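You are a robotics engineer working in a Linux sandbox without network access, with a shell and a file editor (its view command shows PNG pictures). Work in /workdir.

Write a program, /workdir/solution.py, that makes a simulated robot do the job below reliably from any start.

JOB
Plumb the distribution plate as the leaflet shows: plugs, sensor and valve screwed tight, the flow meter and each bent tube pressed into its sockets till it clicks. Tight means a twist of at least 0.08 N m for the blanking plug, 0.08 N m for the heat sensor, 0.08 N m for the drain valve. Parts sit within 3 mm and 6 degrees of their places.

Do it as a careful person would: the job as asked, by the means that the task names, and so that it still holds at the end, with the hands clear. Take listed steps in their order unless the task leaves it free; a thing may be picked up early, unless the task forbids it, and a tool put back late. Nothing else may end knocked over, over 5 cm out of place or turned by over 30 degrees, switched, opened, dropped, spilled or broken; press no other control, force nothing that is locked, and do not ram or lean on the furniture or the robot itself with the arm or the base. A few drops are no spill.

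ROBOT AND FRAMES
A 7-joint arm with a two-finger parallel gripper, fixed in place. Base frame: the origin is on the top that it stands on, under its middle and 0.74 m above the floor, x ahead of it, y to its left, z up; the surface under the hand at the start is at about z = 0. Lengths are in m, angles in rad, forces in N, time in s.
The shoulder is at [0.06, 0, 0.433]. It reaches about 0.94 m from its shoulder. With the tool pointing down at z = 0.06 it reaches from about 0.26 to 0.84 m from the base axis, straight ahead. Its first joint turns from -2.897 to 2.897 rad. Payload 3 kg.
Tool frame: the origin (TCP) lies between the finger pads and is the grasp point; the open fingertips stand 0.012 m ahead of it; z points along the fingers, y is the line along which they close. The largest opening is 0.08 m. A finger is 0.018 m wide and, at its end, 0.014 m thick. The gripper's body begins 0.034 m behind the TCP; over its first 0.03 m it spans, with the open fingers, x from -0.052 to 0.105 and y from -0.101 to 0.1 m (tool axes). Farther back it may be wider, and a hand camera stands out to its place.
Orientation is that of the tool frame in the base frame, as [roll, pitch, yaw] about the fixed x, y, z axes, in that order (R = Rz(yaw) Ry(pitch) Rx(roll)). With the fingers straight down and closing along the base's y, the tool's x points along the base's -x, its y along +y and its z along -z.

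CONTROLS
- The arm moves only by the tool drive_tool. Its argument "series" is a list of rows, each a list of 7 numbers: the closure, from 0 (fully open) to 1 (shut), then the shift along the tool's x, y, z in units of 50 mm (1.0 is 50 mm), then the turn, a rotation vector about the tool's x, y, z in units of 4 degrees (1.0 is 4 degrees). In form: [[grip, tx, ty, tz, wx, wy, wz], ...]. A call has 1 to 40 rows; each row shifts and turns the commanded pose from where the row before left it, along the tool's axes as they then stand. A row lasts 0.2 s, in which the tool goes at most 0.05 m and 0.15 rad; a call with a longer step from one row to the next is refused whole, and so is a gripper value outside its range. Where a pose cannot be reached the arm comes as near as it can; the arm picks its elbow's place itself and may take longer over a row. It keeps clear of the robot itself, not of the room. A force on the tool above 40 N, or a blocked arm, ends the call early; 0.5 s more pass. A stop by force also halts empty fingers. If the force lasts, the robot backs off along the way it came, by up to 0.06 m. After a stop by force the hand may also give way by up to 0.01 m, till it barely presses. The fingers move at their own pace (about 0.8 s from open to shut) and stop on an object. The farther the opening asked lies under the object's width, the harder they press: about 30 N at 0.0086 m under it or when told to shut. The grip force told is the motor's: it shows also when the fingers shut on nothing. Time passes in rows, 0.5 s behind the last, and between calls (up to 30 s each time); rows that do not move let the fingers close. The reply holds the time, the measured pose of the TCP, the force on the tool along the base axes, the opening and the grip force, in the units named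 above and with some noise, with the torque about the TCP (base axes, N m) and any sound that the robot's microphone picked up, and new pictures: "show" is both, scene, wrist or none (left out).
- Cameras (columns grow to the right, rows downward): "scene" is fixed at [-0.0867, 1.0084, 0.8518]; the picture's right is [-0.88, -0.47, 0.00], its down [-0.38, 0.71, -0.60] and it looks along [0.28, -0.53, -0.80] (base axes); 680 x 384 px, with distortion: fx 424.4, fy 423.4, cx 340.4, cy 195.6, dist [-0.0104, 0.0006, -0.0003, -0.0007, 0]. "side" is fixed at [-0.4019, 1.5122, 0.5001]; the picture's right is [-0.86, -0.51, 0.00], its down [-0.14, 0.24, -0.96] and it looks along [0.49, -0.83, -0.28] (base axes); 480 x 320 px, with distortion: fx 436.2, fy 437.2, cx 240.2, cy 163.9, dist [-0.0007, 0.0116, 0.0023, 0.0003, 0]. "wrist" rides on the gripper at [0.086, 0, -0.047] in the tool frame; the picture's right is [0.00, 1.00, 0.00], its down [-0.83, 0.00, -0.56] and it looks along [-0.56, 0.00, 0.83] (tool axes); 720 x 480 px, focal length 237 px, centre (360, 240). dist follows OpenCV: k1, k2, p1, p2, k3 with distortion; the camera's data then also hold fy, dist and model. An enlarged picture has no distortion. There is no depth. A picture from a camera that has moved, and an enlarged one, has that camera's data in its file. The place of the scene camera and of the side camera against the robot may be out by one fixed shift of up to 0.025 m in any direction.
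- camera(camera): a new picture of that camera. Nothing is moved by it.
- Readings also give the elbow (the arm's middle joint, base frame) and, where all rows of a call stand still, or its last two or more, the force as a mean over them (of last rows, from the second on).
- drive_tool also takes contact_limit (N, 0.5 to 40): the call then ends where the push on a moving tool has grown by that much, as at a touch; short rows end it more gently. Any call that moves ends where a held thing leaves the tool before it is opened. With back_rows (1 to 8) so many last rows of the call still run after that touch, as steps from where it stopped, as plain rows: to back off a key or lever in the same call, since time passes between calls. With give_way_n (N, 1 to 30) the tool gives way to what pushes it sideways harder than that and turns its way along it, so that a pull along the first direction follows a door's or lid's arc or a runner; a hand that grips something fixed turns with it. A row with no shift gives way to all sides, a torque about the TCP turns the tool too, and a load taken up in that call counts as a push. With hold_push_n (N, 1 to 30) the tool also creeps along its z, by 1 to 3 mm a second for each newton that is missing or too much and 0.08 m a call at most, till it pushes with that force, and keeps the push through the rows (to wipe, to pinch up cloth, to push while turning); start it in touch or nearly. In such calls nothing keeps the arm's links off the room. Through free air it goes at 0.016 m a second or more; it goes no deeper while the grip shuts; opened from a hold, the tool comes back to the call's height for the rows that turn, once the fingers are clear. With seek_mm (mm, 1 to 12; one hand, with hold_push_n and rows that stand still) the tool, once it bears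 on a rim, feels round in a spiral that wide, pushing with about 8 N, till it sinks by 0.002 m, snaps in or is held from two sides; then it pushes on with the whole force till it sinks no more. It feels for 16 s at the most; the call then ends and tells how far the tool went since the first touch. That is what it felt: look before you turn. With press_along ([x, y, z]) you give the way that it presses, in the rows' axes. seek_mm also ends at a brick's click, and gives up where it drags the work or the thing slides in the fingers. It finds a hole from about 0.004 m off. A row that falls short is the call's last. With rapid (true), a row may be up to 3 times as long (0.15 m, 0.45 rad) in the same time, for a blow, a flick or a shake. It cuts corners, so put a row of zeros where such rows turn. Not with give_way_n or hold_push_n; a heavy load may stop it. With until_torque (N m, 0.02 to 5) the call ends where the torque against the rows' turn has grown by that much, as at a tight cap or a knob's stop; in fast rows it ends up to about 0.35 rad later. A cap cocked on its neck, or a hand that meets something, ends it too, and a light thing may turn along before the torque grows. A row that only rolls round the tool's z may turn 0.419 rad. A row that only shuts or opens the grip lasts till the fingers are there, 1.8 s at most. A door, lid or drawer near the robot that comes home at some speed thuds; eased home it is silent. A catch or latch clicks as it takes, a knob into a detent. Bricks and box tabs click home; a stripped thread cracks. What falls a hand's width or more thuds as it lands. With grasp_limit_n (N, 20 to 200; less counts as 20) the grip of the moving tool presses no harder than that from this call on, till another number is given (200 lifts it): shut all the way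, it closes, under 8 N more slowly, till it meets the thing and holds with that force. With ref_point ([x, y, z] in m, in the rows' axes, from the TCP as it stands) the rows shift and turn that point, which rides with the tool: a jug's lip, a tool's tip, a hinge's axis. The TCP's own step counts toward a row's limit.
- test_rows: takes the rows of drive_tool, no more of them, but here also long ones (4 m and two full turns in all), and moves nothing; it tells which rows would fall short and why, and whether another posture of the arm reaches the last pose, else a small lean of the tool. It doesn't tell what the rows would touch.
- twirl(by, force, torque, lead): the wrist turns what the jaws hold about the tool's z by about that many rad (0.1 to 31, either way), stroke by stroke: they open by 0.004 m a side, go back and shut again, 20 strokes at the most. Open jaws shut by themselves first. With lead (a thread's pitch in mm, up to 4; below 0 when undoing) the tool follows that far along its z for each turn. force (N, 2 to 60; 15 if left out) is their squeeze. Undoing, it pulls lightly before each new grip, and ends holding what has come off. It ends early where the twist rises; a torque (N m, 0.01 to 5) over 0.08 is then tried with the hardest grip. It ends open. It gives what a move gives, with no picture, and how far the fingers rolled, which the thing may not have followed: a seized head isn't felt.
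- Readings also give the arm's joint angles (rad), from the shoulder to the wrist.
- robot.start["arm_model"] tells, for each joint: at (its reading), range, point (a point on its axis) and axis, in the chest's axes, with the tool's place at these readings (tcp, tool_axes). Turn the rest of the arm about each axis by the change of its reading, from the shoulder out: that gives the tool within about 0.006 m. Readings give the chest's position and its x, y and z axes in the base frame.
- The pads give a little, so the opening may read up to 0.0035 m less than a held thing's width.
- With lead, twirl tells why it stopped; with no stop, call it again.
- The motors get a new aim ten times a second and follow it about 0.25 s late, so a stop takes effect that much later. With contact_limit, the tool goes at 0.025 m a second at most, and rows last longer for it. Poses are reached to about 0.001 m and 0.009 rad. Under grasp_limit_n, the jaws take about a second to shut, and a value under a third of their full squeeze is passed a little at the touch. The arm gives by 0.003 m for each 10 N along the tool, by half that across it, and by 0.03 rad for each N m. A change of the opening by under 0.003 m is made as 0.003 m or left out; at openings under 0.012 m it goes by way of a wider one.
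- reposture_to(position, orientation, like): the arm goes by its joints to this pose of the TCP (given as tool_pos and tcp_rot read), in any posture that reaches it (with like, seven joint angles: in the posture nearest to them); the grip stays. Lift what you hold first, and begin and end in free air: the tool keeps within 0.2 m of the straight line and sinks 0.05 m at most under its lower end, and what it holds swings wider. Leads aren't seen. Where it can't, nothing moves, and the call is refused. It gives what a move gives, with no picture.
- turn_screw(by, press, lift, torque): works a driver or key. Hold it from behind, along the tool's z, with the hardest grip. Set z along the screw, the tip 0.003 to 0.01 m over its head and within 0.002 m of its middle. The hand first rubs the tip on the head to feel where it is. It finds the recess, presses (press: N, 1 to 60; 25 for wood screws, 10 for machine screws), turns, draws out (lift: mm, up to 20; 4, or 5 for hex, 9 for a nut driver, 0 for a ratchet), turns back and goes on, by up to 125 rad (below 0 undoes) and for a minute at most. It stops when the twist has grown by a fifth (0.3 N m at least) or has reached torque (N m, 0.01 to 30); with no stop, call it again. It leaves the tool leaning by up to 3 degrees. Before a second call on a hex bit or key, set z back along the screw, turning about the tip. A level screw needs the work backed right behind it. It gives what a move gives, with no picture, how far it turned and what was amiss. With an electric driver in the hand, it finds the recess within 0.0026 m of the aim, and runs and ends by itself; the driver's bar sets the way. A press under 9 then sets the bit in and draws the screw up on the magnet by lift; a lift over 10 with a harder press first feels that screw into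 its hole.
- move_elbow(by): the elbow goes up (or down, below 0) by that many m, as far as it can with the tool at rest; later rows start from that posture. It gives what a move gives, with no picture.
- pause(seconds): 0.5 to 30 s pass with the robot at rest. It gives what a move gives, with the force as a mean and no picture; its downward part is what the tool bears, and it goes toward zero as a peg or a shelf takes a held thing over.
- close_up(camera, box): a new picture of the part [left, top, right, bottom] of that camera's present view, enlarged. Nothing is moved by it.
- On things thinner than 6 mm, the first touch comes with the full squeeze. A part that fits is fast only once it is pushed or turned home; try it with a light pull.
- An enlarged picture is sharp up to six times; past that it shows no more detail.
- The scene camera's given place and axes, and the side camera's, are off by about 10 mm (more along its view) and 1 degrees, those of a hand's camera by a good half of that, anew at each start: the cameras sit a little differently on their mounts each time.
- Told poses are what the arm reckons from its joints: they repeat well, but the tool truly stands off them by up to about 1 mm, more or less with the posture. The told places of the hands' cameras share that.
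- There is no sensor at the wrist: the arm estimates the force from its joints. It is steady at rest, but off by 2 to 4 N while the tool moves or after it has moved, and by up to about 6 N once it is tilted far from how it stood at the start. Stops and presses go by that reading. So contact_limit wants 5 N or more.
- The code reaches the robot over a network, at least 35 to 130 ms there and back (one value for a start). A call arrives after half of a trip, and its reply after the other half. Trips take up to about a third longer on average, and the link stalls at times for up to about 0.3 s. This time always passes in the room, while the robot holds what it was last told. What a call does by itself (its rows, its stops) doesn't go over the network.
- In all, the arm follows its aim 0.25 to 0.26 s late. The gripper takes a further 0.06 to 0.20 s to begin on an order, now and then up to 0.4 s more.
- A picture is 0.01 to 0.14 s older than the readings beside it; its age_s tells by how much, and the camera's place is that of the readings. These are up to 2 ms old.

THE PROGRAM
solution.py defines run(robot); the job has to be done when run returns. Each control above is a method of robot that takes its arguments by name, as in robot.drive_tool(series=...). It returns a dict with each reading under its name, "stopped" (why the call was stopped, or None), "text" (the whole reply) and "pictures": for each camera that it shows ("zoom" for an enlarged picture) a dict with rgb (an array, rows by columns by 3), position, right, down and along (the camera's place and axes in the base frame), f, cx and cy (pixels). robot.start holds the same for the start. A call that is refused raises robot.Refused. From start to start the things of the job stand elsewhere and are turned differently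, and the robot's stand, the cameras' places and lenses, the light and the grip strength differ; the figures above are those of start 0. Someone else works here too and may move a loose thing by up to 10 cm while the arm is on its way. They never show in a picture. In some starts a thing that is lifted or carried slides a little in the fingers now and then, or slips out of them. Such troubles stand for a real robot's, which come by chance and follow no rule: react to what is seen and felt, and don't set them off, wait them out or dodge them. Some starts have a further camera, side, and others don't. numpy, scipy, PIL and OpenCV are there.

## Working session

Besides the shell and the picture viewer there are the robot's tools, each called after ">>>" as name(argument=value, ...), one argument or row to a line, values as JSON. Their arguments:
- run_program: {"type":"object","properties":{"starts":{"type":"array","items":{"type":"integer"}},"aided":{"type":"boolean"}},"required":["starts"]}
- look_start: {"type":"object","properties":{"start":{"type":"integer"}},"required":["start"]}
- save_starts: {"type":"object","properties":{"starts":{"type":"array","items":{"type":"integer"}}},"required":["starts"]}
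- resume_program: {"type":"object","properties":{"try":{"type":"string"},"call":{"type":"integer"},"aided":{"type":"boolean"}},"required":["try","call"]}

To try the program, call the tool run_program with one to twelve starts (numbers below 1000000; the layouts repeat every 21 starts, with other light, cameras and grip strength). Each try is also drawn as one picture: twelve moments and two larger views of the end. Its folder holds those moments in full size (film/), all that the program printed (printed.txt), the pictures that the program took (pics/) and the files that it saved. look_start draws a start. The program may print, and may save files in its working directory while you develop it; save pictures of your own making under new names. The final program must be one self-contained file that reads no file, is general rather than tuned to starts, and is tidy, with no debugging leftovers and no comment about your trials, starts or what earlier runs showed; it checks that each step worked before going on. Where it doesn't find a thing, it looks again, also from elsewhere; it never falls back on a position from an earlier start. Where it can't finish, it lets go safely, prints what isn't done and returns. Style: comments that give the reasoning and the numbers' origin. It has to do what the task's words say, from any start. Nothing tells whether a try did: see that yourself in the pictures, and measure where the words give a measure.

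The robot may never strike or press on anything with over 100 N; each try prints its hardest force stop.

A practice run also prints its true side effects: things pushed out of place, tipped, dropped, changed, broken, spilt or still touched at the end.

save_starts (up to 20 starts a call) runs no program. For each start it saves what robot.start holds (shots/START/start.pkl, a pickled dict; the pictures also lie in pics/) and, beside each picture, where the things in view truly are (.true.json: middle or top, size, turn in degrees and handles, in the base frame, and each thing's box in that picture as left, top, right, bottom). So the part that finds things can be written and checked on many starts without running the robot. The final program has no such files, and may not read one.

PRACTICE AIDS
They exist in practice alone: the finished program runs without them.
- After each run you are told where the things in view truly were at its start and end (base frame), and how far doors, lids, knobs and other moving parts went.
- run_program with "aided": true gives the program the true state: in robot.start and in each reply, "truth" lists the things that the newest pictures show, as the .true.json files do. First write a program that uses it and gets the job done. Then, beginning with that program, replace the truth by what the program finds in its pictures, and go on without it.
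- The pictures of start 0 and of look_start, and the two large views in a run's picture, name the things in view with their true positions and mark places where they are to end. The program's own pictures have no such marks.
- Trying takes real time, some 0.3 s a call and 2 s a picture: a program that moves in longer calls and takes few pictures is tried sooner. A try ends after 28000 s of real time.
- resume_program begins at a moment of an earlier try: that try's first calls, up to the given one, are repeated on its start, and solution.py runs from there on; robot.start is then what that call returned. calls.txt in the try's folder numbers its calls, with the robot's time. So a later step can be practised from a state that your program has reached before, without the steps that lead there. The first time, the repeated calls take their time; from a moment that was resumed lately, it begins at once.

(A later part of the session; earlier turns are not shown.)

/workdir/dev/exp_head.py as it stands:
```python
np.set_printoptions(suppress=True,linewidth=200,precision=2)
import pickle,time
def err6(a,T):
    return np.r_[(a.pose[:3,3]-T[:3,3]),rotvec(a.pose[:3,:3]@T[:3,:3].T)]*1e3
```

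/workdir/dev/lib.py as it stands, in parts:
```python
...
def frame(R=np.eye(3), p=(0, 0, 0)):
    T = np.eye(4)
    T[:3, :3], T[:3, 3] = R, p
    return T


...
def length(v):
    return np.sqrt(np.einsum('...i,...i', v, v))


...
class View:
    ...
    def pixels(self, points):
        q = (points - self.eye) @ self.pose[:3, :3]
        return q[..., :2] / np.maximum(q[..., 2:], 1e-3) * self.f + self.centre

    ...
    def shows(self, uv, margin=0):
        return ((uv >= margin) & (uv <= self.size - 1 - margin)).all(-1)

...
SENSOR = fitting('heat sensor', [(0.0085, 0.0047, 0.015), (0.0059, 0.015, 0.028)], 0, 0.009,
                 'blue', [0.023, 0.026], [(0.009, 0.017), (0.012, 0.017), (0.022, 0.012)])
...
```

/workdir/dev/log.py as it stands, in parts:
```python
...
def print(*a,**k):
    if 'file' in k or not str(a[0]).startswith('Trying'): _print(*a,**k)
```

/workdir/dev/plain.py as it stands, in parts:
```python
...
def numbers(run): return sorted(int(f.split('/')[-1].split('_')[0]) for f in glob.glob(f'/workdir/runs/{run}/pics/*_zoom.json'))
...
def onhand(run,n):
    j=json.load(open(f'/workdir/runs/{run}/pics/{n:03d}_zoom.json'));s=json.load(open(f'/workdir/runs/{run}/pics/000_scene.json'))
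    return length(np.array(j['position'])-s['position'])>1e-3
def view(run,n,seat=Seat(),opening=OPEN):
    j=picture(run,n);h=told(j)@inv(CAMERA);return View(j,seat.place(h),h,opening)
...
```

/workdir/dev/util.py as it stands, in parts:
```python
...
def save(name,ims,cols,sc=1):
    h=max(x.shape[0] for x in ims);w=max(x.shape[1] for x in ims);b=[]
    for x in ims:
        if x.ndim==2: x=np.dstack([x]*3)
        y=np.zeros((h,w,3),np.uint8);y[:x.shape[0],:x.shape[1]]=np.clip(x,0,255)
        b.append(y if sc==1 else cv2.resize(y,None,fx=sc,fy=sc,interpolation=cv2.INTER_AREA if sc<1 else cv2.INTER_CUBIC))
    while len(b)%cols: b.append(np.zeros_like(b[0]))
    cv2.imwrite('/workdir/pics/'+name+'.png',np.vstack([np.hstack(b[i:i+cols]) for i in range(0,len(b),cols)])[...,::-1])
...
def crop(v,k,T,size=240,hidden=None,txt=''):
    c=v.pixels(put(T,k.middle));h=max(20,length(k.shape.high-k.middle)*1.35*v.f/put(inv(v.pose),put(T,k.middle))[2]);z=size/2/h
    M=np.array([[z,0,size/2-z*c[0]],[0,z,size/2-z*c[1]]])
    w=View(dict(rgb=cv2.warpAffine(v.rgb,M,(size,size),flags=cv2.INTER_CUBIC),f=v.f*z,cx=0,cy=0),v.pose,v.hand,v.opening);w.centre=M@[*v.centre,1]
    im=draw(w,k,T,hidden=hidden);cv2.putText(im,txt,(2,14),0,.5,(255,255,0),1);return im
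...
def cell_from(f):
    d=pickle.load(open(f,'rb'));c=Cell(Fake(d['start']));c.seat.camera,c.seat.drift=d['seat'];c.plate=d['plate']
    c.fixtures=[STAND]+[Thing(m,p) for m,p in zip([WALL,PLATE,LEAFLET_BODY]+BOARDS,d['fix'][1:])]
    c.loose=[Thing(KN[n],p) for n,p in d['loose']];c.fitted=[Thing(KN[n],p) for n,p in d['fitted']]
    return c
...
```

```bash
cd /workdir; f=runs/041_start57/log.txt; grep -v "bear\|wrist out\|inhand\|SOUND\|^.\{10\}stock" $f | awk '$1>280 && $1<2460' | cut -c1-135 | sed 's/| advance.*//' | head -150
```

```text
 304  191 inspect plug 0.69 [ 181.8  -526.1     7.85] lean 0 err [ 0.8 -0.1 -0.1] tilt 0.0/0
 305  191 plan plug 0.45 t0/0 hold [ 0.  0. 12.] True
 320  202   hover [0.71 0.87 0.65 0.02] [15. 14. 15. 15.] [-0.04  0.04 -0.02]
 320  202   hover [0.03] [15.] [0.   0.02 0.01]
 320  202 EXC call 152 the blanking plug has been moved 
 345  220 inspect plug 0.73 [ 132.91 -502.1     7.85] lean 0 err [-0.1 -0.1 -0.1] tilt 0.0/0
 346  220 plan plug 0.26 t0/0 hold [ 0.  0. 12.] True
 353  226   hover [0.72 0.85 0.78 0.7 ] [14. 14. 15. 15.] [-0.05  0.05 -0.26]
 358  232 took call 178 w 17.6 short [ 0.15  0.   -0.24]
 370  241 DROP plug hop [ 419.5 -237.4  133.1] plate [ 35.96 -32.56 133.1 ]
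 376  246 EXC call 186 dropped 
 376  246 search plug [ 0.42 -0.24  0.11]
 397  261 STRUCK [('valve', np.float64(0.31), 'err [-0.3  0.4 -0.6] tilt 88.1/90')]
 406  261   truth [([280.0, -199.0, 10.0], 23), ([318.0, -68.0, 9.0], 90), ([580.0, -195.0, 41.0], 0), ([278.0, -234.0, 10.0], 90)]
 426  277 inspect plug 0.21 [ 528.93 -342.86   45.68] lean 24 err [ -51.1 -147.9    4.7] tilt 24.1/0
 445  289 inspect valve 0.60 [ 277.79 -233.71    9.38] lean 89 err [-0.2  0.3 -0.6] tilt 88.9/90
 465  306 inspect plug 0.34 [ 331.84 -293.97   42.  ] lean 39 err [ 51.8 -95.   32. ] tilt 38.6/23
 482  317 inspect plug 0.20 [ 481.88 -295.35   35.68] lean 4 err [ -98.1 -100.4   -5.3] tilt 4.4/0
 482  317 search table
 568  362   truth [([280.0, -199.0, 10.0], 23), ([318.0, -68.0, 9.0], 90), ([580.0, -195.0, 41.0], 0)]
 598  390 inspect plug 0.23 [ 619.96 -480.55   29.57] lean 125 err [  40.  -285.5  -11.4] tilt 124.5/0
 619  408 inspect plug 0.26 [ 540.01 -501.21   53.55] lean 8 err [ -40.  -306.2   12.5] tilt 7.8/0
 640  423 inspect plug 0.23 [ 424.88 -484.37   18.89] lean 3 err [ 144.9 -285.4    8.9] tilt 3.2/23
 640  423 search table
 713  471   truth [([280.0, -199.0, 10.0], 23), ([318.0, -68.0, 9.0], 90), ([580.0, -195.0, 41.0], 0)]
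 733  490 inspect plug 0.26 [ 384.08 -514.2    84.48] lean 130 err [ 104.1 -315.2   74.5] tilt 129.8/23
 748  503 inspect plug 0.23 [ 355.51 -515.47   82.58] lean 35 err [  75.5 -316.5   72.6] tilt 35.3/23
 763  518 inspect plug 0.20 [ 338.51 -516.89   82.64] lean 141 err [  58.5 -317.9   72.6] tilt 141.0/23
 763  518 search table
 832  566   truth [([280.0, -199.0, 10.0], 23), ([318.0, -68.0, 9.0], 90), ([580.0, -195.0, 41.0], 0)]
 856  592 inspect plug 0.20 [ 565.85 -510.49   82.18] lean 62 err [ -14.2 -315.5   41.2] tilt 61.7/0
 874  607 inspect plug 0.25 [ 323.52 -517.21   87.67] lean 117 err [  43.5 -318.2   77.7] tilt 117.3/23
 891  622 inspect plug 0.19 [ 353.91 -516.73   84.26] lean 128 err [  73.9 -317.7   74.3] tilt 128.3/23
 905  638 inspect plug 0.66 [ 280.67 -198.76   10.1 ] lean 18 err [0.7 0.2 0.1] tilt 17.7/23
 909  638 plan plug 1.63 t17/0 hold [ 0.  0. 12.] !drain  True
 926  653 inspect valve 0.56 [ 277.89 -234.02    9.59] lean 89 err [-0.1 -0.  -0.4] tilt 89.5/90
 943  653 aside valve None
 986  653 plan plug 1.85 t10/24 hold [ 0.  0. 12.] BOLD False
1006  693   hover [0.67 0.65 0.76 0.83] [15. 15. 14. 14.] [ 0.07 -0.14 -0.04]
1009  694    STOP 515 drive_tool stopped in row 12: touch [ 285.4 -200.3   29.7] [-1.4, 0.7, -0.1]
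1010  698    STOP 517 drive_tool stopped in row 3: touch [ 285.7 -199.2   26.3] [-2.1, -0.9, 0.2]
1012  701 took call 519 w 17.6 short [1.38 0.   0.83]
1032  716    STOP 531 drive_tool stopped in row 6: touch [ -25.2 -455.9   22.9] [-1.0, 0.0, 1.1]
1033  718    STOP 532 drive_tool stopped in row 3: touch [ -25.2 -455.9   22.9] [0.1, -0.6, 0.8]
1036  724 set down, call 535
1050  733 inspect plug 0.70 [ -23.51 -456.81    7.85] lean 0 err [ 0.5  0.2 -0.1] tilt 0.0/0
1051  733 plan plug 0.26 t0/0 hold [ 0.  0. 12.] True
1058  741   hover [0.93 0.64 0.66 0.85] [14. 15. 15. 15.] [-0.2  -0.13 -0.07]
1062  747 took call 554 w 17.6 short [-0.08  0.   -0.23]
1110  789 inspect plug 0.28 [ 323.52 -517.21   87.67] lean 117 err [-106.5 -322.2   46.7] tilt 117.3/0
1110  789 EXC call 593 the blanking plug is not where it was 
1110  789 search plug [ 0.32 -0.52  0.09]
1141  817   truth [([430.0, -195.0, 41.0], 0), ([318.0, -68.0, 9.0], 90), ([580.0, -195.0, 41.0], 0)]
1162  838 inspect plug 0.21 [ 424.36 -490.15   36.09] lean 113 err [  -5.6 -295.1   -4.9] tilt 113.4/0
1162  838 search table
1222  884 STRUCK [('valve', np.float64(0.36), 'err [-0.1 -0.  -0.4] tilt 89.5/90')]
1249  884   truth [([430.0, -195.0, 41.0], 0), ([318.0, -68.0, 9.0], 90), ([580.0, -195.0, 41.0], 0), ([278.0, -234.0, 10.0], 90)]
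1285  920 inspect valve 0.59 [ 277.67 -234.06    9.91] lean 89 err [-0.3 -0.1 -0.1] tilt 89.4/90
1299  931 inspect plug 0.34 [ 582.28 -245.42   45.4 ] lean 8 err [  2.3 -50.4   4.4] tilt 7.7/0
1313  943 inspect plug 0.19 [ 622.61 -489.88   44.03] lean 137 err [  42.6 -294.9    3. ] tilt 136.8/0
1329  958 inspect plug 0.20 [ 622.61 -489.88   44.03] lean 137 err [  42.6 -294.9    3. ] tilt 136.8/0
1342  969 inspect plug 0.48 [ 580.76 -199.99   56.09] lean 11 err [ 0.8 -5.  15.1] tilt 10.5/0
1343  969 plan plug 0.36 t10/0 hold [ 0.  0. 12.] True
1350  979   hover [0.92 0.38 0.23 0.09] [14. 14. 15. 15.] [ 0.53  0.37 -0.33]
1350  979   hover [0.28] [15.] [ 0.09  0.52 -0.22]
1350  979 EXC call 732 the blanking plug has been moved 
1362  988 inspect plug 0.46 [ 580.33 -194.77   50.78] lean 10 err [0.3 0.2 9.8] tilt 10.5/0
1363  988 plan plug 0.31 t10/0 hold [ 0.  0. 12.] True
1368  996   hover [0.94 0.2  0.35 0.41] [14. 13. 14. 14.] [-0.11 -0.   -0.05]
1373 1002 EXC call 750 the blanking plug is not in the fingers 
1375 1006 search plug [ 0.58 -0.2   0.04]
1404 1022   truth [([430.0, -195.0, 41.0], 0), ([318.0, -68.0, 9.0], 90), ([580.0, -195.0, 41.0], 0)]
1421 1036 inspect plug 0.29 [ 581.3  -296.74   35.14] lean 9 err [   1.3 -101.7   -5.9] tilt 8.6/0
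1432 1044 inspect plug 0.27 [ 580.09 -293.72   42.71] lean 141 err [  0.1 -98.7   1.7] tilt 140.7/0
1432 1044 search table
1502 1094   truth [([430.0, -195.0, 41.0], 0), ([318.0, -68.0, 9.0], 90), ([580.0, -195.0, 41.0], 0)]
1522 1115 inspect plug 0.25 [ 383.46 -513.75   85.29] lean 131 err [ -46.5 -318.7   44.3] tilt 130.7/0
1535 1128 inspect plug 0.28 [ 376.87 -541.35  133.86] lean 69 err [ -53.1 -346.4   92.9] tilt 68.5/0
1550 1143 inspect plug 0.19 [ 288.09 -497.82   40.48] lean 7 err [-141.9 -302.8   -0.5] tilt 7.1/0
1565 1156 inspect plug 0.24 [ 376.87 -541.35  133.86] lean 69 err [ -53.1 -346.4   92.9] tilt 68.5/0
1565 1156 EXC call 861 the blanking plug is not where it was 
1565 1156 search plug [ 0.37 -0.54  0.13]
1584 1177    NOWAY 883 [ 0.63 -1.08  0.25 -0.   -0.    1.82] [ 0.65 -1.04  0.25  0.    0.    3.28] [-1.09  0.47  0.02  1.89 -0.02  0.77
1599 1189   truth [([430.0, -195.0, 41.0], 0), ([318.0, -68.0, 9.0], 90), ([580.0, -195.0, 41.0], 0)]
1599 1189 search table
1671 1242   truth [([430.0, -195.0, 41.0], 0), ([318.0, -68.0, 9.0], 90), ([580.0, -195.0, 41.0], 0)]
1690 1267 inspect plug 0.20 [ 356.29 -515.28   85.24] lean 129 err [ -73.7 -320.3   44.2] tilt 129.1/0
1709 1285 inspect plug 0.23 [ 627.35 -489.32   42.62] lean 126 err [  47.4 -294.3    1.6] tilt 125.7/0
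1728 1299 inspect plug 0.23 [ 592.95 -481.33   28.72] lean 18 err [  13.  -286.3  -12.3] tilt 17.7/0
1728 1299 search table
1793 1345   truth [([430.0, -195.0, 41.0], 0), ([318.0, -68.0, 9.0], 90), ([580.0, -195.0, 41.0], 0)]
1809 1365 inspect plug 0.43 [ 580.01 -195.28   51.  ] lean 6 err [ 0.  -0.3 10. ] tilt 6.1/0
1823 1380 inspect plug 0.25 [ 613.65 -514.35   88.4 ] lean 100 err [  33.6 -319.4   47.4] tilt 99.9/0
1834 1390 inspect plug 0.44 [ 580.12 -195.54   51.64] lean 0 err [ 0.1 -0.5 10.6] tilt 0.0/0
1846 1398 inspect plug 0.44 [ 579.72 -195.55   51.63] lean 0 err [-0.3 -0.5 10.6] tilt 0.0/0
1847 1398 plan plug 0.26 t0/0 hold [ 0.  0. 12.] True
1854 1407   hover [0.9  0.25 0.27 0.36] [14. 14. 14. 14.] [-0.01  0.27 -0.21]
1858 1414 EXC call 1067 the blanking plug is not in the fingers 
1860 1417 search plug [ 0.58 -0.2   0.04]
1880 1432   truth [([430.0, -195.0, 41.0], 0), ([318.0, -68.0, 9.0], 90), ([580.0, -195.0, 41.0], 0)]
1892 1443 inspect plug 0.30 [ 468.3  -298.63  135.27] lean 167 err [  38.3 -103.6   94.3] tilt 167.3/0
1903 1450 inspect plug 0.32 [ 531.21 -247.66   46.11] lean 18 err [-48.8 -52.7   5.1] tilt 18.3/0
1917 1460 inspect plug 0.21 [ 531.21 -247.66   46.11] lean 18 err [-48.8 -52.7   5.1] tilt 18.3/0
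1917 1460 EXC call 1098 the blanking plug is not where it was 
1917 1460 search plug [ 0.53 -0.25  0.04]
1937 1479 STRUCK [('valve', np.float64(0.29), 'err [-0.3 -0.1 -0.1] tilt 89.4/90')]
1954 1479   truth [([430.0, -195.0, 41.0], 0), ([318.0, -68.0, 9.0], 90), ([580.0, -195.0, 41.0], 0), ([278.0, -234.0, 10.0], 90)]
1977 1498 inspect valve 0.54 [ 277.58 -233.96    9.7 ] lean 88 err [-0.4  0.  -0.3] tilt 88.2/90
1991 1510 inspect plug 0.37 [ 530.47 -197.65   47.18] lean 8 err [-49.5  -2.7   6.2] tilt 8.2/0
2002 1518 inspect plug 0.46 [ 577.75 -346.54   46.49] lean 13 err [  -2.3 -151.5    5.5] tilt 13.4/0
2014 1527 inspect plug 0.37 [ 529.41 -345.31   45.73] lean 8 err [ -50.6 -150.3    4.7] tilt 8.2/0
2028 1537 inspect plug 0.30 [ 616.68 -346.89   10.07] lean 89 err [  36.7 -151.9  -30.9] tilt 88.8/0
2031 1537 plan plug 2.10 t1/1 hold [0. 0. 9.] lean88 False
2039 1547   hover [0.41 0.47 0.22 0.09] [11. 11.  7. 16.] [ 0.45  0.24 -0.52]
2039 1547   hover [0.14] [16.] [ 0.09 -0.15 -0.08]
2039 1547 EXC call 1143 the blanking plug has been moved 
2060 1563 inspect plug 0.25 [ 583.79 -331.82   45.83] lean 89 err [   3.8 -136.8    4.8] tilt 88.6/0
2066 1563 plan plug 2.34 t43/27 hold [ 0.  0. 12.] lean17 False
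2074 1574   hover [ 0.26 -0.03  0.32 -0.02] [11.  8. 15. 12.] [-0.15  0.2   0.09]
2074 1574   hover [0.07] [12.] [ 0.03  0.05 -0.02]
2074 1574 EXC call 1162 the blanking plug has been moved 
2090 1584 inspect plug 0.35 [ 579.64 -297.77   48.13] lean 16 err [  -0.4 -102.8    7.1] tilt 15.6/0
2091 1584 plan plug 0.34 t15/0 hold [ 0.  0. 12.] True
2100 1596   hover [ 0.32  0.64  0.19 -0.08] [14. 14. 14. 15.] [ 0.08  0.21 -0.19]
2100 1596   hover [0.29] [15.] [-0.13 -0.01  0.05]
2104 1602 EXC call 1181 the blanking plug is not in the fingers 
2106 1606 search plug [ 0.58 -0.29  0.04]
2136 1619   truth [([430.0, -195.0, 41.0], 0), ([318.0, -68.0, 9.0], 90), ([580.0, -195.0, 41.0], 0)]
2153 1631 inspect plug 0.41 [ 530.6  -347.82   46.78] lean 7 err [ -49.4 -152.8    5.8] tilt 6.5/0
2168 1642 inspect plug 0.32 [ 530.14 -347.29   45.56] lean 8 err [ -49.9 -152.3    4.6] tilt 8.1/0
2183 1652 inspect plug 0.24 [ 534.22 -351.46   47.37] lean 51 err [ -45.8 -156.5    6.4] tilt 50.9/0
2195 1661 inspect plug 0.38 [ 481.97 -347.66   45.28] lean 13 err [  52.  -152.7    4.3] tilt 12.8/0
2197 1661 plan plug 0.33 t12/0 hold [ 0.  0. 12.] True
2203 1670   hover [0.62 0.33 0.32 0.31] [14. 14. 13. 15.] [-0.14 -0.17 -0.08]
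2207 1676 EXC call 1233 the blanking plug is not in the fingers 
2209 1679 search plug [ 0.48 -0.35  0.04]
2242 1698   truth []
2259 1709 inspect plug 0.35 [ 382.31 -347.04   46.  ] lean 9 err [ -47.7 -152.     5. ] tilt 8.5/0
2260 1709 plan plug 0.30 t8/0 hold [ 0.  0. 12.] True
2268 1716   hover [0.5  0.3  0.32 0.19] [14. 13. 14. 14.] [ 0.22 -0.06 -0.12]
2268 1716   hover [0.48] [15.] [ 0.08  0.14 -0.03]
2272 1721    STOP 1262 drive_tool stopped in row 1: the force on the tool passed its limit at 40 N (the readings are from af [ 391.7 -3
2276 1728 EXC call 1265 the fingers did not close squarely on the blanking plug 
2293 1735 inspect plug 0.33 [ 380.65 -346.41   46.4 ] lean 13 err [ -49.3 -151.4    5.4] tilt 13.4/0
2295 1735 plan plug 0.33 t13/0 hold [ 0.  0. 12.] True
2303 1747   hover [0.6  0.27 0.27 0.12] [14. 14. 14. 14.] [-0.32  1.13 -0.87]
2303 1747   hover [0.35] [14.] [ 0.1   0.06 -0.13]
2306 1753 EXC call 1283 the blanking plug is not in the fingers 
2308 1757 search plug [ 0.38 -0.34  0.04]
2324 1770 STRUCK [('valve', np.float64(0.36), 'err [-0.4  0.  -0.3] tilt 88.2/90')]
```

```bash
cd /workdir; cat > dev/m8.py <<'EOF'
from plain import *
import lib
R='041_start57';ks=sorted(glob.glob(f'/workdir/runs/{R}/k*_cell.pkl'));print([k[-14:-9] for k in ks][:12])
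c=cell_from(ks[2]);c=c[-1] if isinstance(c,tuple) else c
P=np.array([.318,-.068,.009]);ims=[]
ns=[n for n in numbers(R) if onhand(R,n)];V={}
for n in ns[20:110]:
    v=view(R,n,c.seat)
    if v.shows(v.pixels(P),10):
        V[n]=v;ims.append(crop(v,SENSOR,frame(p=P-Z*.014),200,hidden=lambda p,v:np.ones(len(p),bool),txt='%d %.2f'%(n,length(v.eye-P))))
save('a57',ims[:28],7);print(list(V))
EOF
cd dev; tail -3 util.py; python3 m8.py
```

```text
        f=sorted(glob.glob(f'/workdir/runs/01[89]_start{s}/data.pkl'))
        if f: TRUTH[s%21]=pickle.load(open(f[-1],'rb'))['truth']
    pickle.dump(TRUTH,open('/workdir/dev/truths.pkl','wb'))
['k0052', 'k0090', 'k0134', 'k0152', 'k0488', 'k0535', 'k0581', 'k0717', 'k0732', 'k0847', 'k1051', 'k1092']
[105, 217, 222, 224, 226, 278, 287, 289, 291, 293, 368, 389, 391, 393]
```

View /workdir/pics/a57.png

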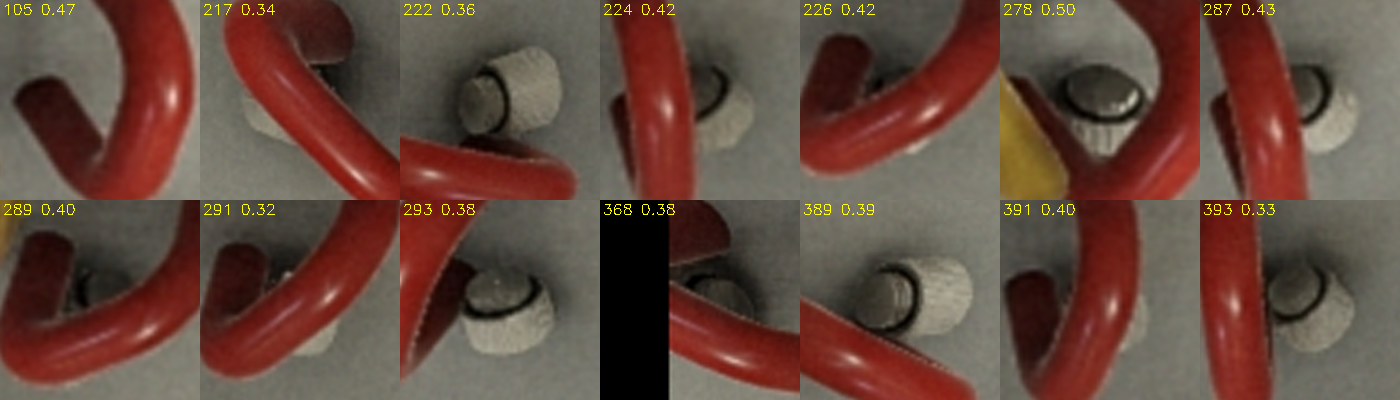

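```bash
cd /workdir; ls; wc -l src/*.py; cat build.sh; ls runs | tail -30; nproc
```

```text
base_dev.py
build.sh
cache
dev
lg.sh
mont.py
pics
res.sh
runs
shots
solution.py
src
start0
tab.py
   121 src/10_base.py
    20 src/15_plan.py
   148 src/20_arm.py
   277 src/30_view.py
   157 src/35_shape.py
    68 src/38_track.py
   148 src/40_parts.py
    98 src/45_world.py
   244 src/50_find.py
   171 src/55_motion.py
   130 src/60_sight.py
   136 src/65_stock.py
   376 src/70_grasp.py
   431 src/80_work.py
  2525 total
#!/bin/bash
# build.sh [dev file]: concatenates the sources, optionally with a development tail
cd /workdir
if [ -n "$1" ]; then cat src/*.py dev/exp_head.py "$@" > solution.py; else cat src/*.py > solution.py; fi
cat src/*.py > dev/lib.py
python3 -m py_compile solution.py && rm -rf __pycache__
python3 dev/check.py dev/lib.py
grep -h "^def \|^class " src/*.py | sed 's/[(:].*//' | sort | uniq -d
038_start21
038_start26
038_start27
038_start32
038_start33
038_start41
038_start47
038_start50
039_start54
039_start57
040_start105
040_start107
040_start109
040_start112
040_start113
040_start114
040_start115
040_start116
040_start117
040_start118
040_start119
040_start120
041_start44
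041_start46
041_start48
041_start49
041_start52
041_start53
041_start54
041_start57
2
```

```bash
cd /workdir; cat src/60_sight.py src/65_stock.py
```

```text
# ------------------------------------------------------------------------------------------------
# Looking round
# ------------------------------------------------------------------------------------------------

# The survey: a spot in the plate's frame, the hand's spin, and the camera's distance. Each part of
# the table round the plate shows from three or more sides; the near views look into the gaps
# between the plate and the racks.
SURVEY = [(0, 0, 0, 0.34), (0, 0.02, -1.3, 0.34), (-0.16, 0.03, -1.3, 0.22), (-0.22, 0.05, -1.3, 0.34),
          (-0.25, -0.03, 0, 0.34), (-0.2, -0.08, 1.5, 0.34), (-0.16, -0.04, 1.8, 0.22), (0.02, 0.02, 1.5, 0.34),
          (0, -0.05, 2.9, 0.34), (0.12, -0.13, 2.6, 0.34), (0.25, -0.03, 3.1, 0.34), (0.4, 0.02, 2.7, 0.34),
          (0.33, 0.1, 1.3, 0.34), (0.16, 0.14, 0, 0.34), (0.17, 0.03, -0.6, 0.22), (0.36, 0.12, -1.3, 0.34)]
REGION = (-0.42, 0.54), (-0.36, 0.32)       # where parts may lie, in the plate's frame
# Till the table has been seen: anything up to 0.11 m high, and a leaflet of any width close behind the plate.
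UNSEEN = Model([box([-1, -1, 0], [1, 1, 0.11]), box([-1, 0, -0.16], [1, 0.302, 0], shifted(LEAFLET_FACE, Y * 0.17))])


def viewpoint(target, away, spin, slant, ahead):
    """The hand's pose that shows the target under a slant from the vertical, and at an angle ahead of the fingers."""
    x, y = target[:2] - SHOULDER
    facing = rot(Z * (np.arctan2(y, x) + spin))
    R = facing @ rot(-Y * (slant - ahead)) @ hand_down(0)
    return frame(R, target - facing @ [np.sin(slant), 0, -np.cos(slant)] * away - R @ CAMERA[:3, 3])


class Cell:
    """The robot with what it knows of its table."""

    def __init__(self, robot):
        self.robot, self.arm = robot, Arm(robot)
        self.seat, self.plate = Seat(), None
        self.scene, self.scene_known = None, False      # the fixed camera's view, and whether its pose is calibrated
        self.fixtures, self.loose, self.fitted = [], [], []
        self.waiting = []           # parts that cannot be moved out of the way just now
        self.failed = []            # poses of the hand that did not work, so that a new try differs
        self.lost = []              # parts that have to be sought anew, with the poses that they had last
        self.load, self.searches, self.patience = None, 0, 0
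        self.caution, self.play = 1, PLAY       # the share of its usual gaps that the hand keeps, and its fingers' play

    def things(self, *but):
        return [thing for thing in self.fixtures + self.fitted + self.loose if thing not in but]

    def snap(self, points, margin=8):
        """An enlarged picture from the hand's camera that holds the points."""
        blank = {'rgb': np.zeros((*PICTURE[::-1], 0)), 'f': FOCAL, 'cx': CENTRE[0], 'cy': CENTRE[1]}
        return self.snap_box(View(blank, self.seat.place(self.arm.pose)).box_round(points, margin))

    def snap_box(self, corners):
        picture = self.robot.close_up(camera='wrist', box=corners)['pictures']['zoom']
        return View(picture, self.seat.place(self.arm.pose), self.arm.pose, self.arm.width)

    def snap_from_afar(self, points, margin=8):
        """An enlarged picture from the fixed camera that holds the points."""
        picture = self.robot.close_up(camera='scene', box=self.scene.box_round(points, margin))['pictures']['zoom']
        return View(picture, self.scene.pose, self.arm.pose, self.arm.width)

    def vantages(self, target, away):
        """Clear poses within reach that show the target, with their spins and slants.

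        Close to the robot's foot only far and slanting views are to be had, so these fill up a short list.
        """
        rows = np.array([(spin, slant * DEG, ahead * DEG) for spin in np.arange(SPIN_LOW + 0.25, SPIN_HIGH - 0.2, 0.3)
                         for slant, ahead in ((8, 12), (20, 20), (32, 32), (40, 22), (50, 22), (45, 10))])
        points, found = np.r_[PALM_SKIN, finger_skin(self.arm.width)], []
        for more in 1, 1.3, 1.6:
            hands = np.array([viewpoint(target, away * more, *row) for row in rows])
            room = reach(self.arm, self.things(), hands, self.arm.joints.seeds(hands, USUAL))[1]
            good = (room > 0.1) & (least_gap(self.things(), hands, points) > 0.015)
            found.append((hands[good], rows[good, 0], rows[good, 1]))
            if good.sum() >= 12:
                break
        return [np.concatenate(column) for column in zip(*found)]

    def tour(self, stops):
        """Pictures of the table from the stops, which are given as in SURVEY."""
        views = []
        for x, y, spin, away in stops:
            hands, spins, slants = self.vantages(put(self.plate, [x, y, 0]), away)
            if len(hands):
                travel(self.arm, hands[np.argmin(abs(spins - spin) + 1.5 * abs(slants - 20 * DEG))], self.things())
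                views.append(self.snap_box([120, 0, 600, 320]))     # the part of the picture above the fingers
        return views

    def find_plate(self):
        """The plate's rough place from the fixed camera, bettered with the hand's."""
        picture = self.robot.camera(camera='scene')['pictures']['scene']
        pose = frame(np.c_[picture['right'], picture['down'], picture['along']], picture['position'])
        self.scene = View(picture, pose)
        _, self.plate = search_plate(self.scene)
        self.fixtures = [STAND, Thing(WALL, self.plate), Thing(UNSEEN, self.plate)]
        for view in self.tour([(0, -0.02, 0, 0.4)]):
            score, self.plate = match_plate(view, self.plate, 0.1, np.arange(-6, 7) * DEG, 0.003)
            if score > 0.35:
                return
        raise Trouble('the plate was not found')

    def survey(self):
        """Calibrates both cameras on the plate, and finds the racks and the leaflet. Gives the views."""
        self.find_plate()
        self.fixtures = [STAND, Thing(WALL, self.plate), Thing(UNSEEN, self.plate)]
        views, from_afar = [], []
        for stops in batches(SURVEY, 4):    # at one of these times the arm is out of the fixed camera's way
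            views += self.tour(stops)
            from_afar.append(self.snap_from_afar(put(self.plate, PLATE.outline[:, :3]), 20))
        self.seat, self.plate = calibrate(views, self.plate)
        if (pose := calibrate_fixed(from_afar, self.plate)) is not None:
            self.scene.pose, self.scene_known = pose, True
        self.fixtures = [STAND, Thing(WALL, self.plate), Thing(PLATE, self.plate), find_leaflet(views, self.plate),
                         *[find_board(model, views, self.plate) for model in BOARDS]]
        return views

    def look_round(self, part, count=3):
        """Close pictures of a part and what is near it, from sides that differ and are not hidden."""
        kind, target = part.model, put(part.pose, part.model.middle)
        hands, spins, _ = self.vantages(target, 0.2 + kind.size / 2)
        if not len(hands):
            raise Trouble(f'the {kind.name} cannot be looked at')
        eyes = carry(hands, CAMERA[None, :3, 3])[:, 0]
        points, others = put(part.pose, kind.skin[::len(kind.skin) // 30]), self.things(part)
        spin = polar(self.arm.pose)[5]
        merit = np.array([1 - hides(others, points, eye).mean() for eye in eyes]) - 0.03 * abs(spins - spin)
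        sights, chosen = unit(target - eyes), []
        for _ in range(count):
            parted = np.min([np.minimum(length(sights - sights[i]), 0.7) for i in chosen] or [0], 0)
            chosen.append(np.argmax(merit + 1.5 * parted))
        views = []
        for i in sorted(chosen, key=lambda i: spins[i], reverse=bool(spins[chosen].mean() < spin)):
            travel(self.arm, hands[i], self.things())
            views.append(self.snap(target + np.r_[np.eye(3)[:2], -np.eye(3)[:2]] * (kind.size + 0.06)))
        return views

# ------------------------------------------------------------------------------------------------
# Keeping track of the loose parts
# ------------------------------------------------------------------------------------------------

SURE, LIKELY = 0.5, 0.36        # true parts score 0.55 to 0.8, less if half hidden; look-alikes stay under 0.5
# What stands out most is sought first, so that it cannot pass for a plainer part.
SEARCH_ORDER = sorted(KINDS, key=lambda kind: (kind.screwed, list(COLOURS).index(kind.colour)))


def missing(cell, kind):
    return sum(sort is kind for sort, _ in STEPS) - sum(part.model is kind for part in cell.fitted + cell.loose)


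def is_new(cell, kind, pose):
    """Whether a sighting is not just another one of a part that is known."""
    return distance(cell.loose, put(pose, kind.marks)).min() > 0


def least_score(cell):
    """The score that counts as a close sighting; it sinks while the whole table is searched in vain."""
    return max(LIKELY - 0.04 * cell.searches, 0.24)


def straightened(kind, pose):
    """The pose set upright if it leans by no more than a fit errs, which is most for a short part."""
    on_the_table = abs(pose[2, 3]) < 0.002
    if lean(pose) > (2 if not kind.screwed else 10 if on_the_table else 5) * DEG:
        return pose
    pose = frame(p=put(pose, kind.middle)) @ frame(swing(pose[:3, 2], Z) @ pose[:3, :3]) @ frame(p=-kind.middle)
    return shifted(pose, -Z * pose[2, 3] * on_the_table)


def square_round(cell, point, half):
    return [(middle - half, middle + half) for middle in put(inv(cell.plate), point)[:2]]


def sightings(kind, count, bars, views, known, thorough=True):
    """Rows of score and pose. A thorough search goes on among piled-up poses unless it has a very clear one."""
    found = find_kind(kind, count, bars[kind.radius], views, known)
    if thorough and not (found and found[0][0] > 0.65):
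        found += find_kind(kind, count, bars[kind.radius], views, known, piled=True)
    return best_first(found)


def inspect(cell, part):
    """Looks closely at where the part should be, and sets its pose anew. Gives its score and the pictures."""
    kind, known = part.model, cell.things(part)
    views = [view.reduced(2) for view in cell.look_round(part)]
    region = square_round(cell, put(part.pose, kind.middle), kind.size + 0.03)
    found = sightings(kind, 1, find_bars(views, cell.plate, region, [kind.radius]), views, known)
    score, pose = best_first(found + [judge(kind, part.pose, views, known, reach) for reach in (0.0012, 0.003)])[0]
    if score > least_score(cell):
        part.pose = straightened(kind, pose)
    return score, views


def strike_off_moved(cell, views):
    """Forgets the loose parts that do not show where they were, since what falls may hit its neighbours.

    Gives them as rows of score and part, for a close look.
    """
    rows = [(judge(part.model, part.pose, views, cell.things(part))[0], part) for part in cell.loose
            if sum(view.shows(view.pixels(put(part.pose, part.model.middle)), 10) for view in views) >= 3]
    rows = [(score, part) for score, part in rows if score < LIKELY]
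    for _, part in rows:
        cell.loose.remove(part)
    return rows


def take_stock(cell, views, region=REGION):
    """Adds the missing parts that show clearly to the loose ones. Gives the doubtful sightings, best first."""
    doubtful = strike_off_moved(cell, views)
    kinds = [kind for kind in SEARCH_ORDER if missing(cell, kind)]
    bars = find_bars(views, cell.plate, region, sorted({kind.radius for kind in kinds}))
    for kind in kinds:
        count = missing(cell, kind)
        for score, pose in sightings(kind, count, bars, views, cell.things(), len(kinds) <= 3)[:count + 2]:
            if score > SURE and missing(cell, kind) and is_new(cell, kind, pose):
                cell.loose.append(Thing(kind, pose))
            elif score > CHANCE:
                doubtful.append((score, Thing(kind, pose)))
    return [part for _, part in best_first(doubtful)]


def settle_doubts(cell, doubtful):
    """Takes a close look at doubtful sightings of parts that are still missing."""
    weak = []
    for part in doubtful:
        if missing(cell, part.model) and is_new(cell, part.model, part.pose):
            score, _ = inspect(cell, part)
            if score > SURE:
                cell.loose.append(part)
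            elif score > least_score(cell):
                weak.append((score, part))
    for _, part in best_first(weak):
        if missing(cell, part.model) and is_new(cell, part.model, part.pose):
            cell.loose.append(part)


def search_table(cell):
    """Looks for missing parts all over the table, each time from other sides."""
    cell.searches += 1
    turn = 0.5 * np.sin(2.0 * cell.searches)
    views = cell.tour([(x, y, spin + turn, 0.85 * away) for x, y, spin, away in SURVEY])
    settle_doubts(cell, take_stock(cell, views))


def search_round(cell, part):
    """Looks for a lost part round the place where it was last; it may have been moved by 0.1 m."""
    near = put(part.pose, part.model.middle)
    x, y, _ = put(inv(cell.plate), near)
    views = cell.tour([(x, y, spin, 0.32) for spin in (-1.5, -0.3, 0.9, 2.1, 3.2)])
    settle_doubts(cell, take_stock(cell, views, square_round(cell, near, 0.13 + part.model.size)))


def find_missing(cell):
    """Seeks all parts that are not accounted for, since the hand cannot keep clear of what it does not know."""
    while cell.lost:
        if missing(cell, (part := cell.lost.pop()).model):
            search_round(cell, part)
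    while cell.searches < 3 and any(missing(cell, kind) for kind in KINDS):
        search_table(cell)


def locate(cell, part):
    """Makes sure of a part's pose just before it is handled."""
    score, part.views = inspect(cell, part)
    if score <= least_score(cell):
        lose(cell, part)
        raise Trouble(f'the {part.model.name} is not where it was')


def lose(cell, part):
    cell.loose.remove(part)
    cell.lost.append(part)
```

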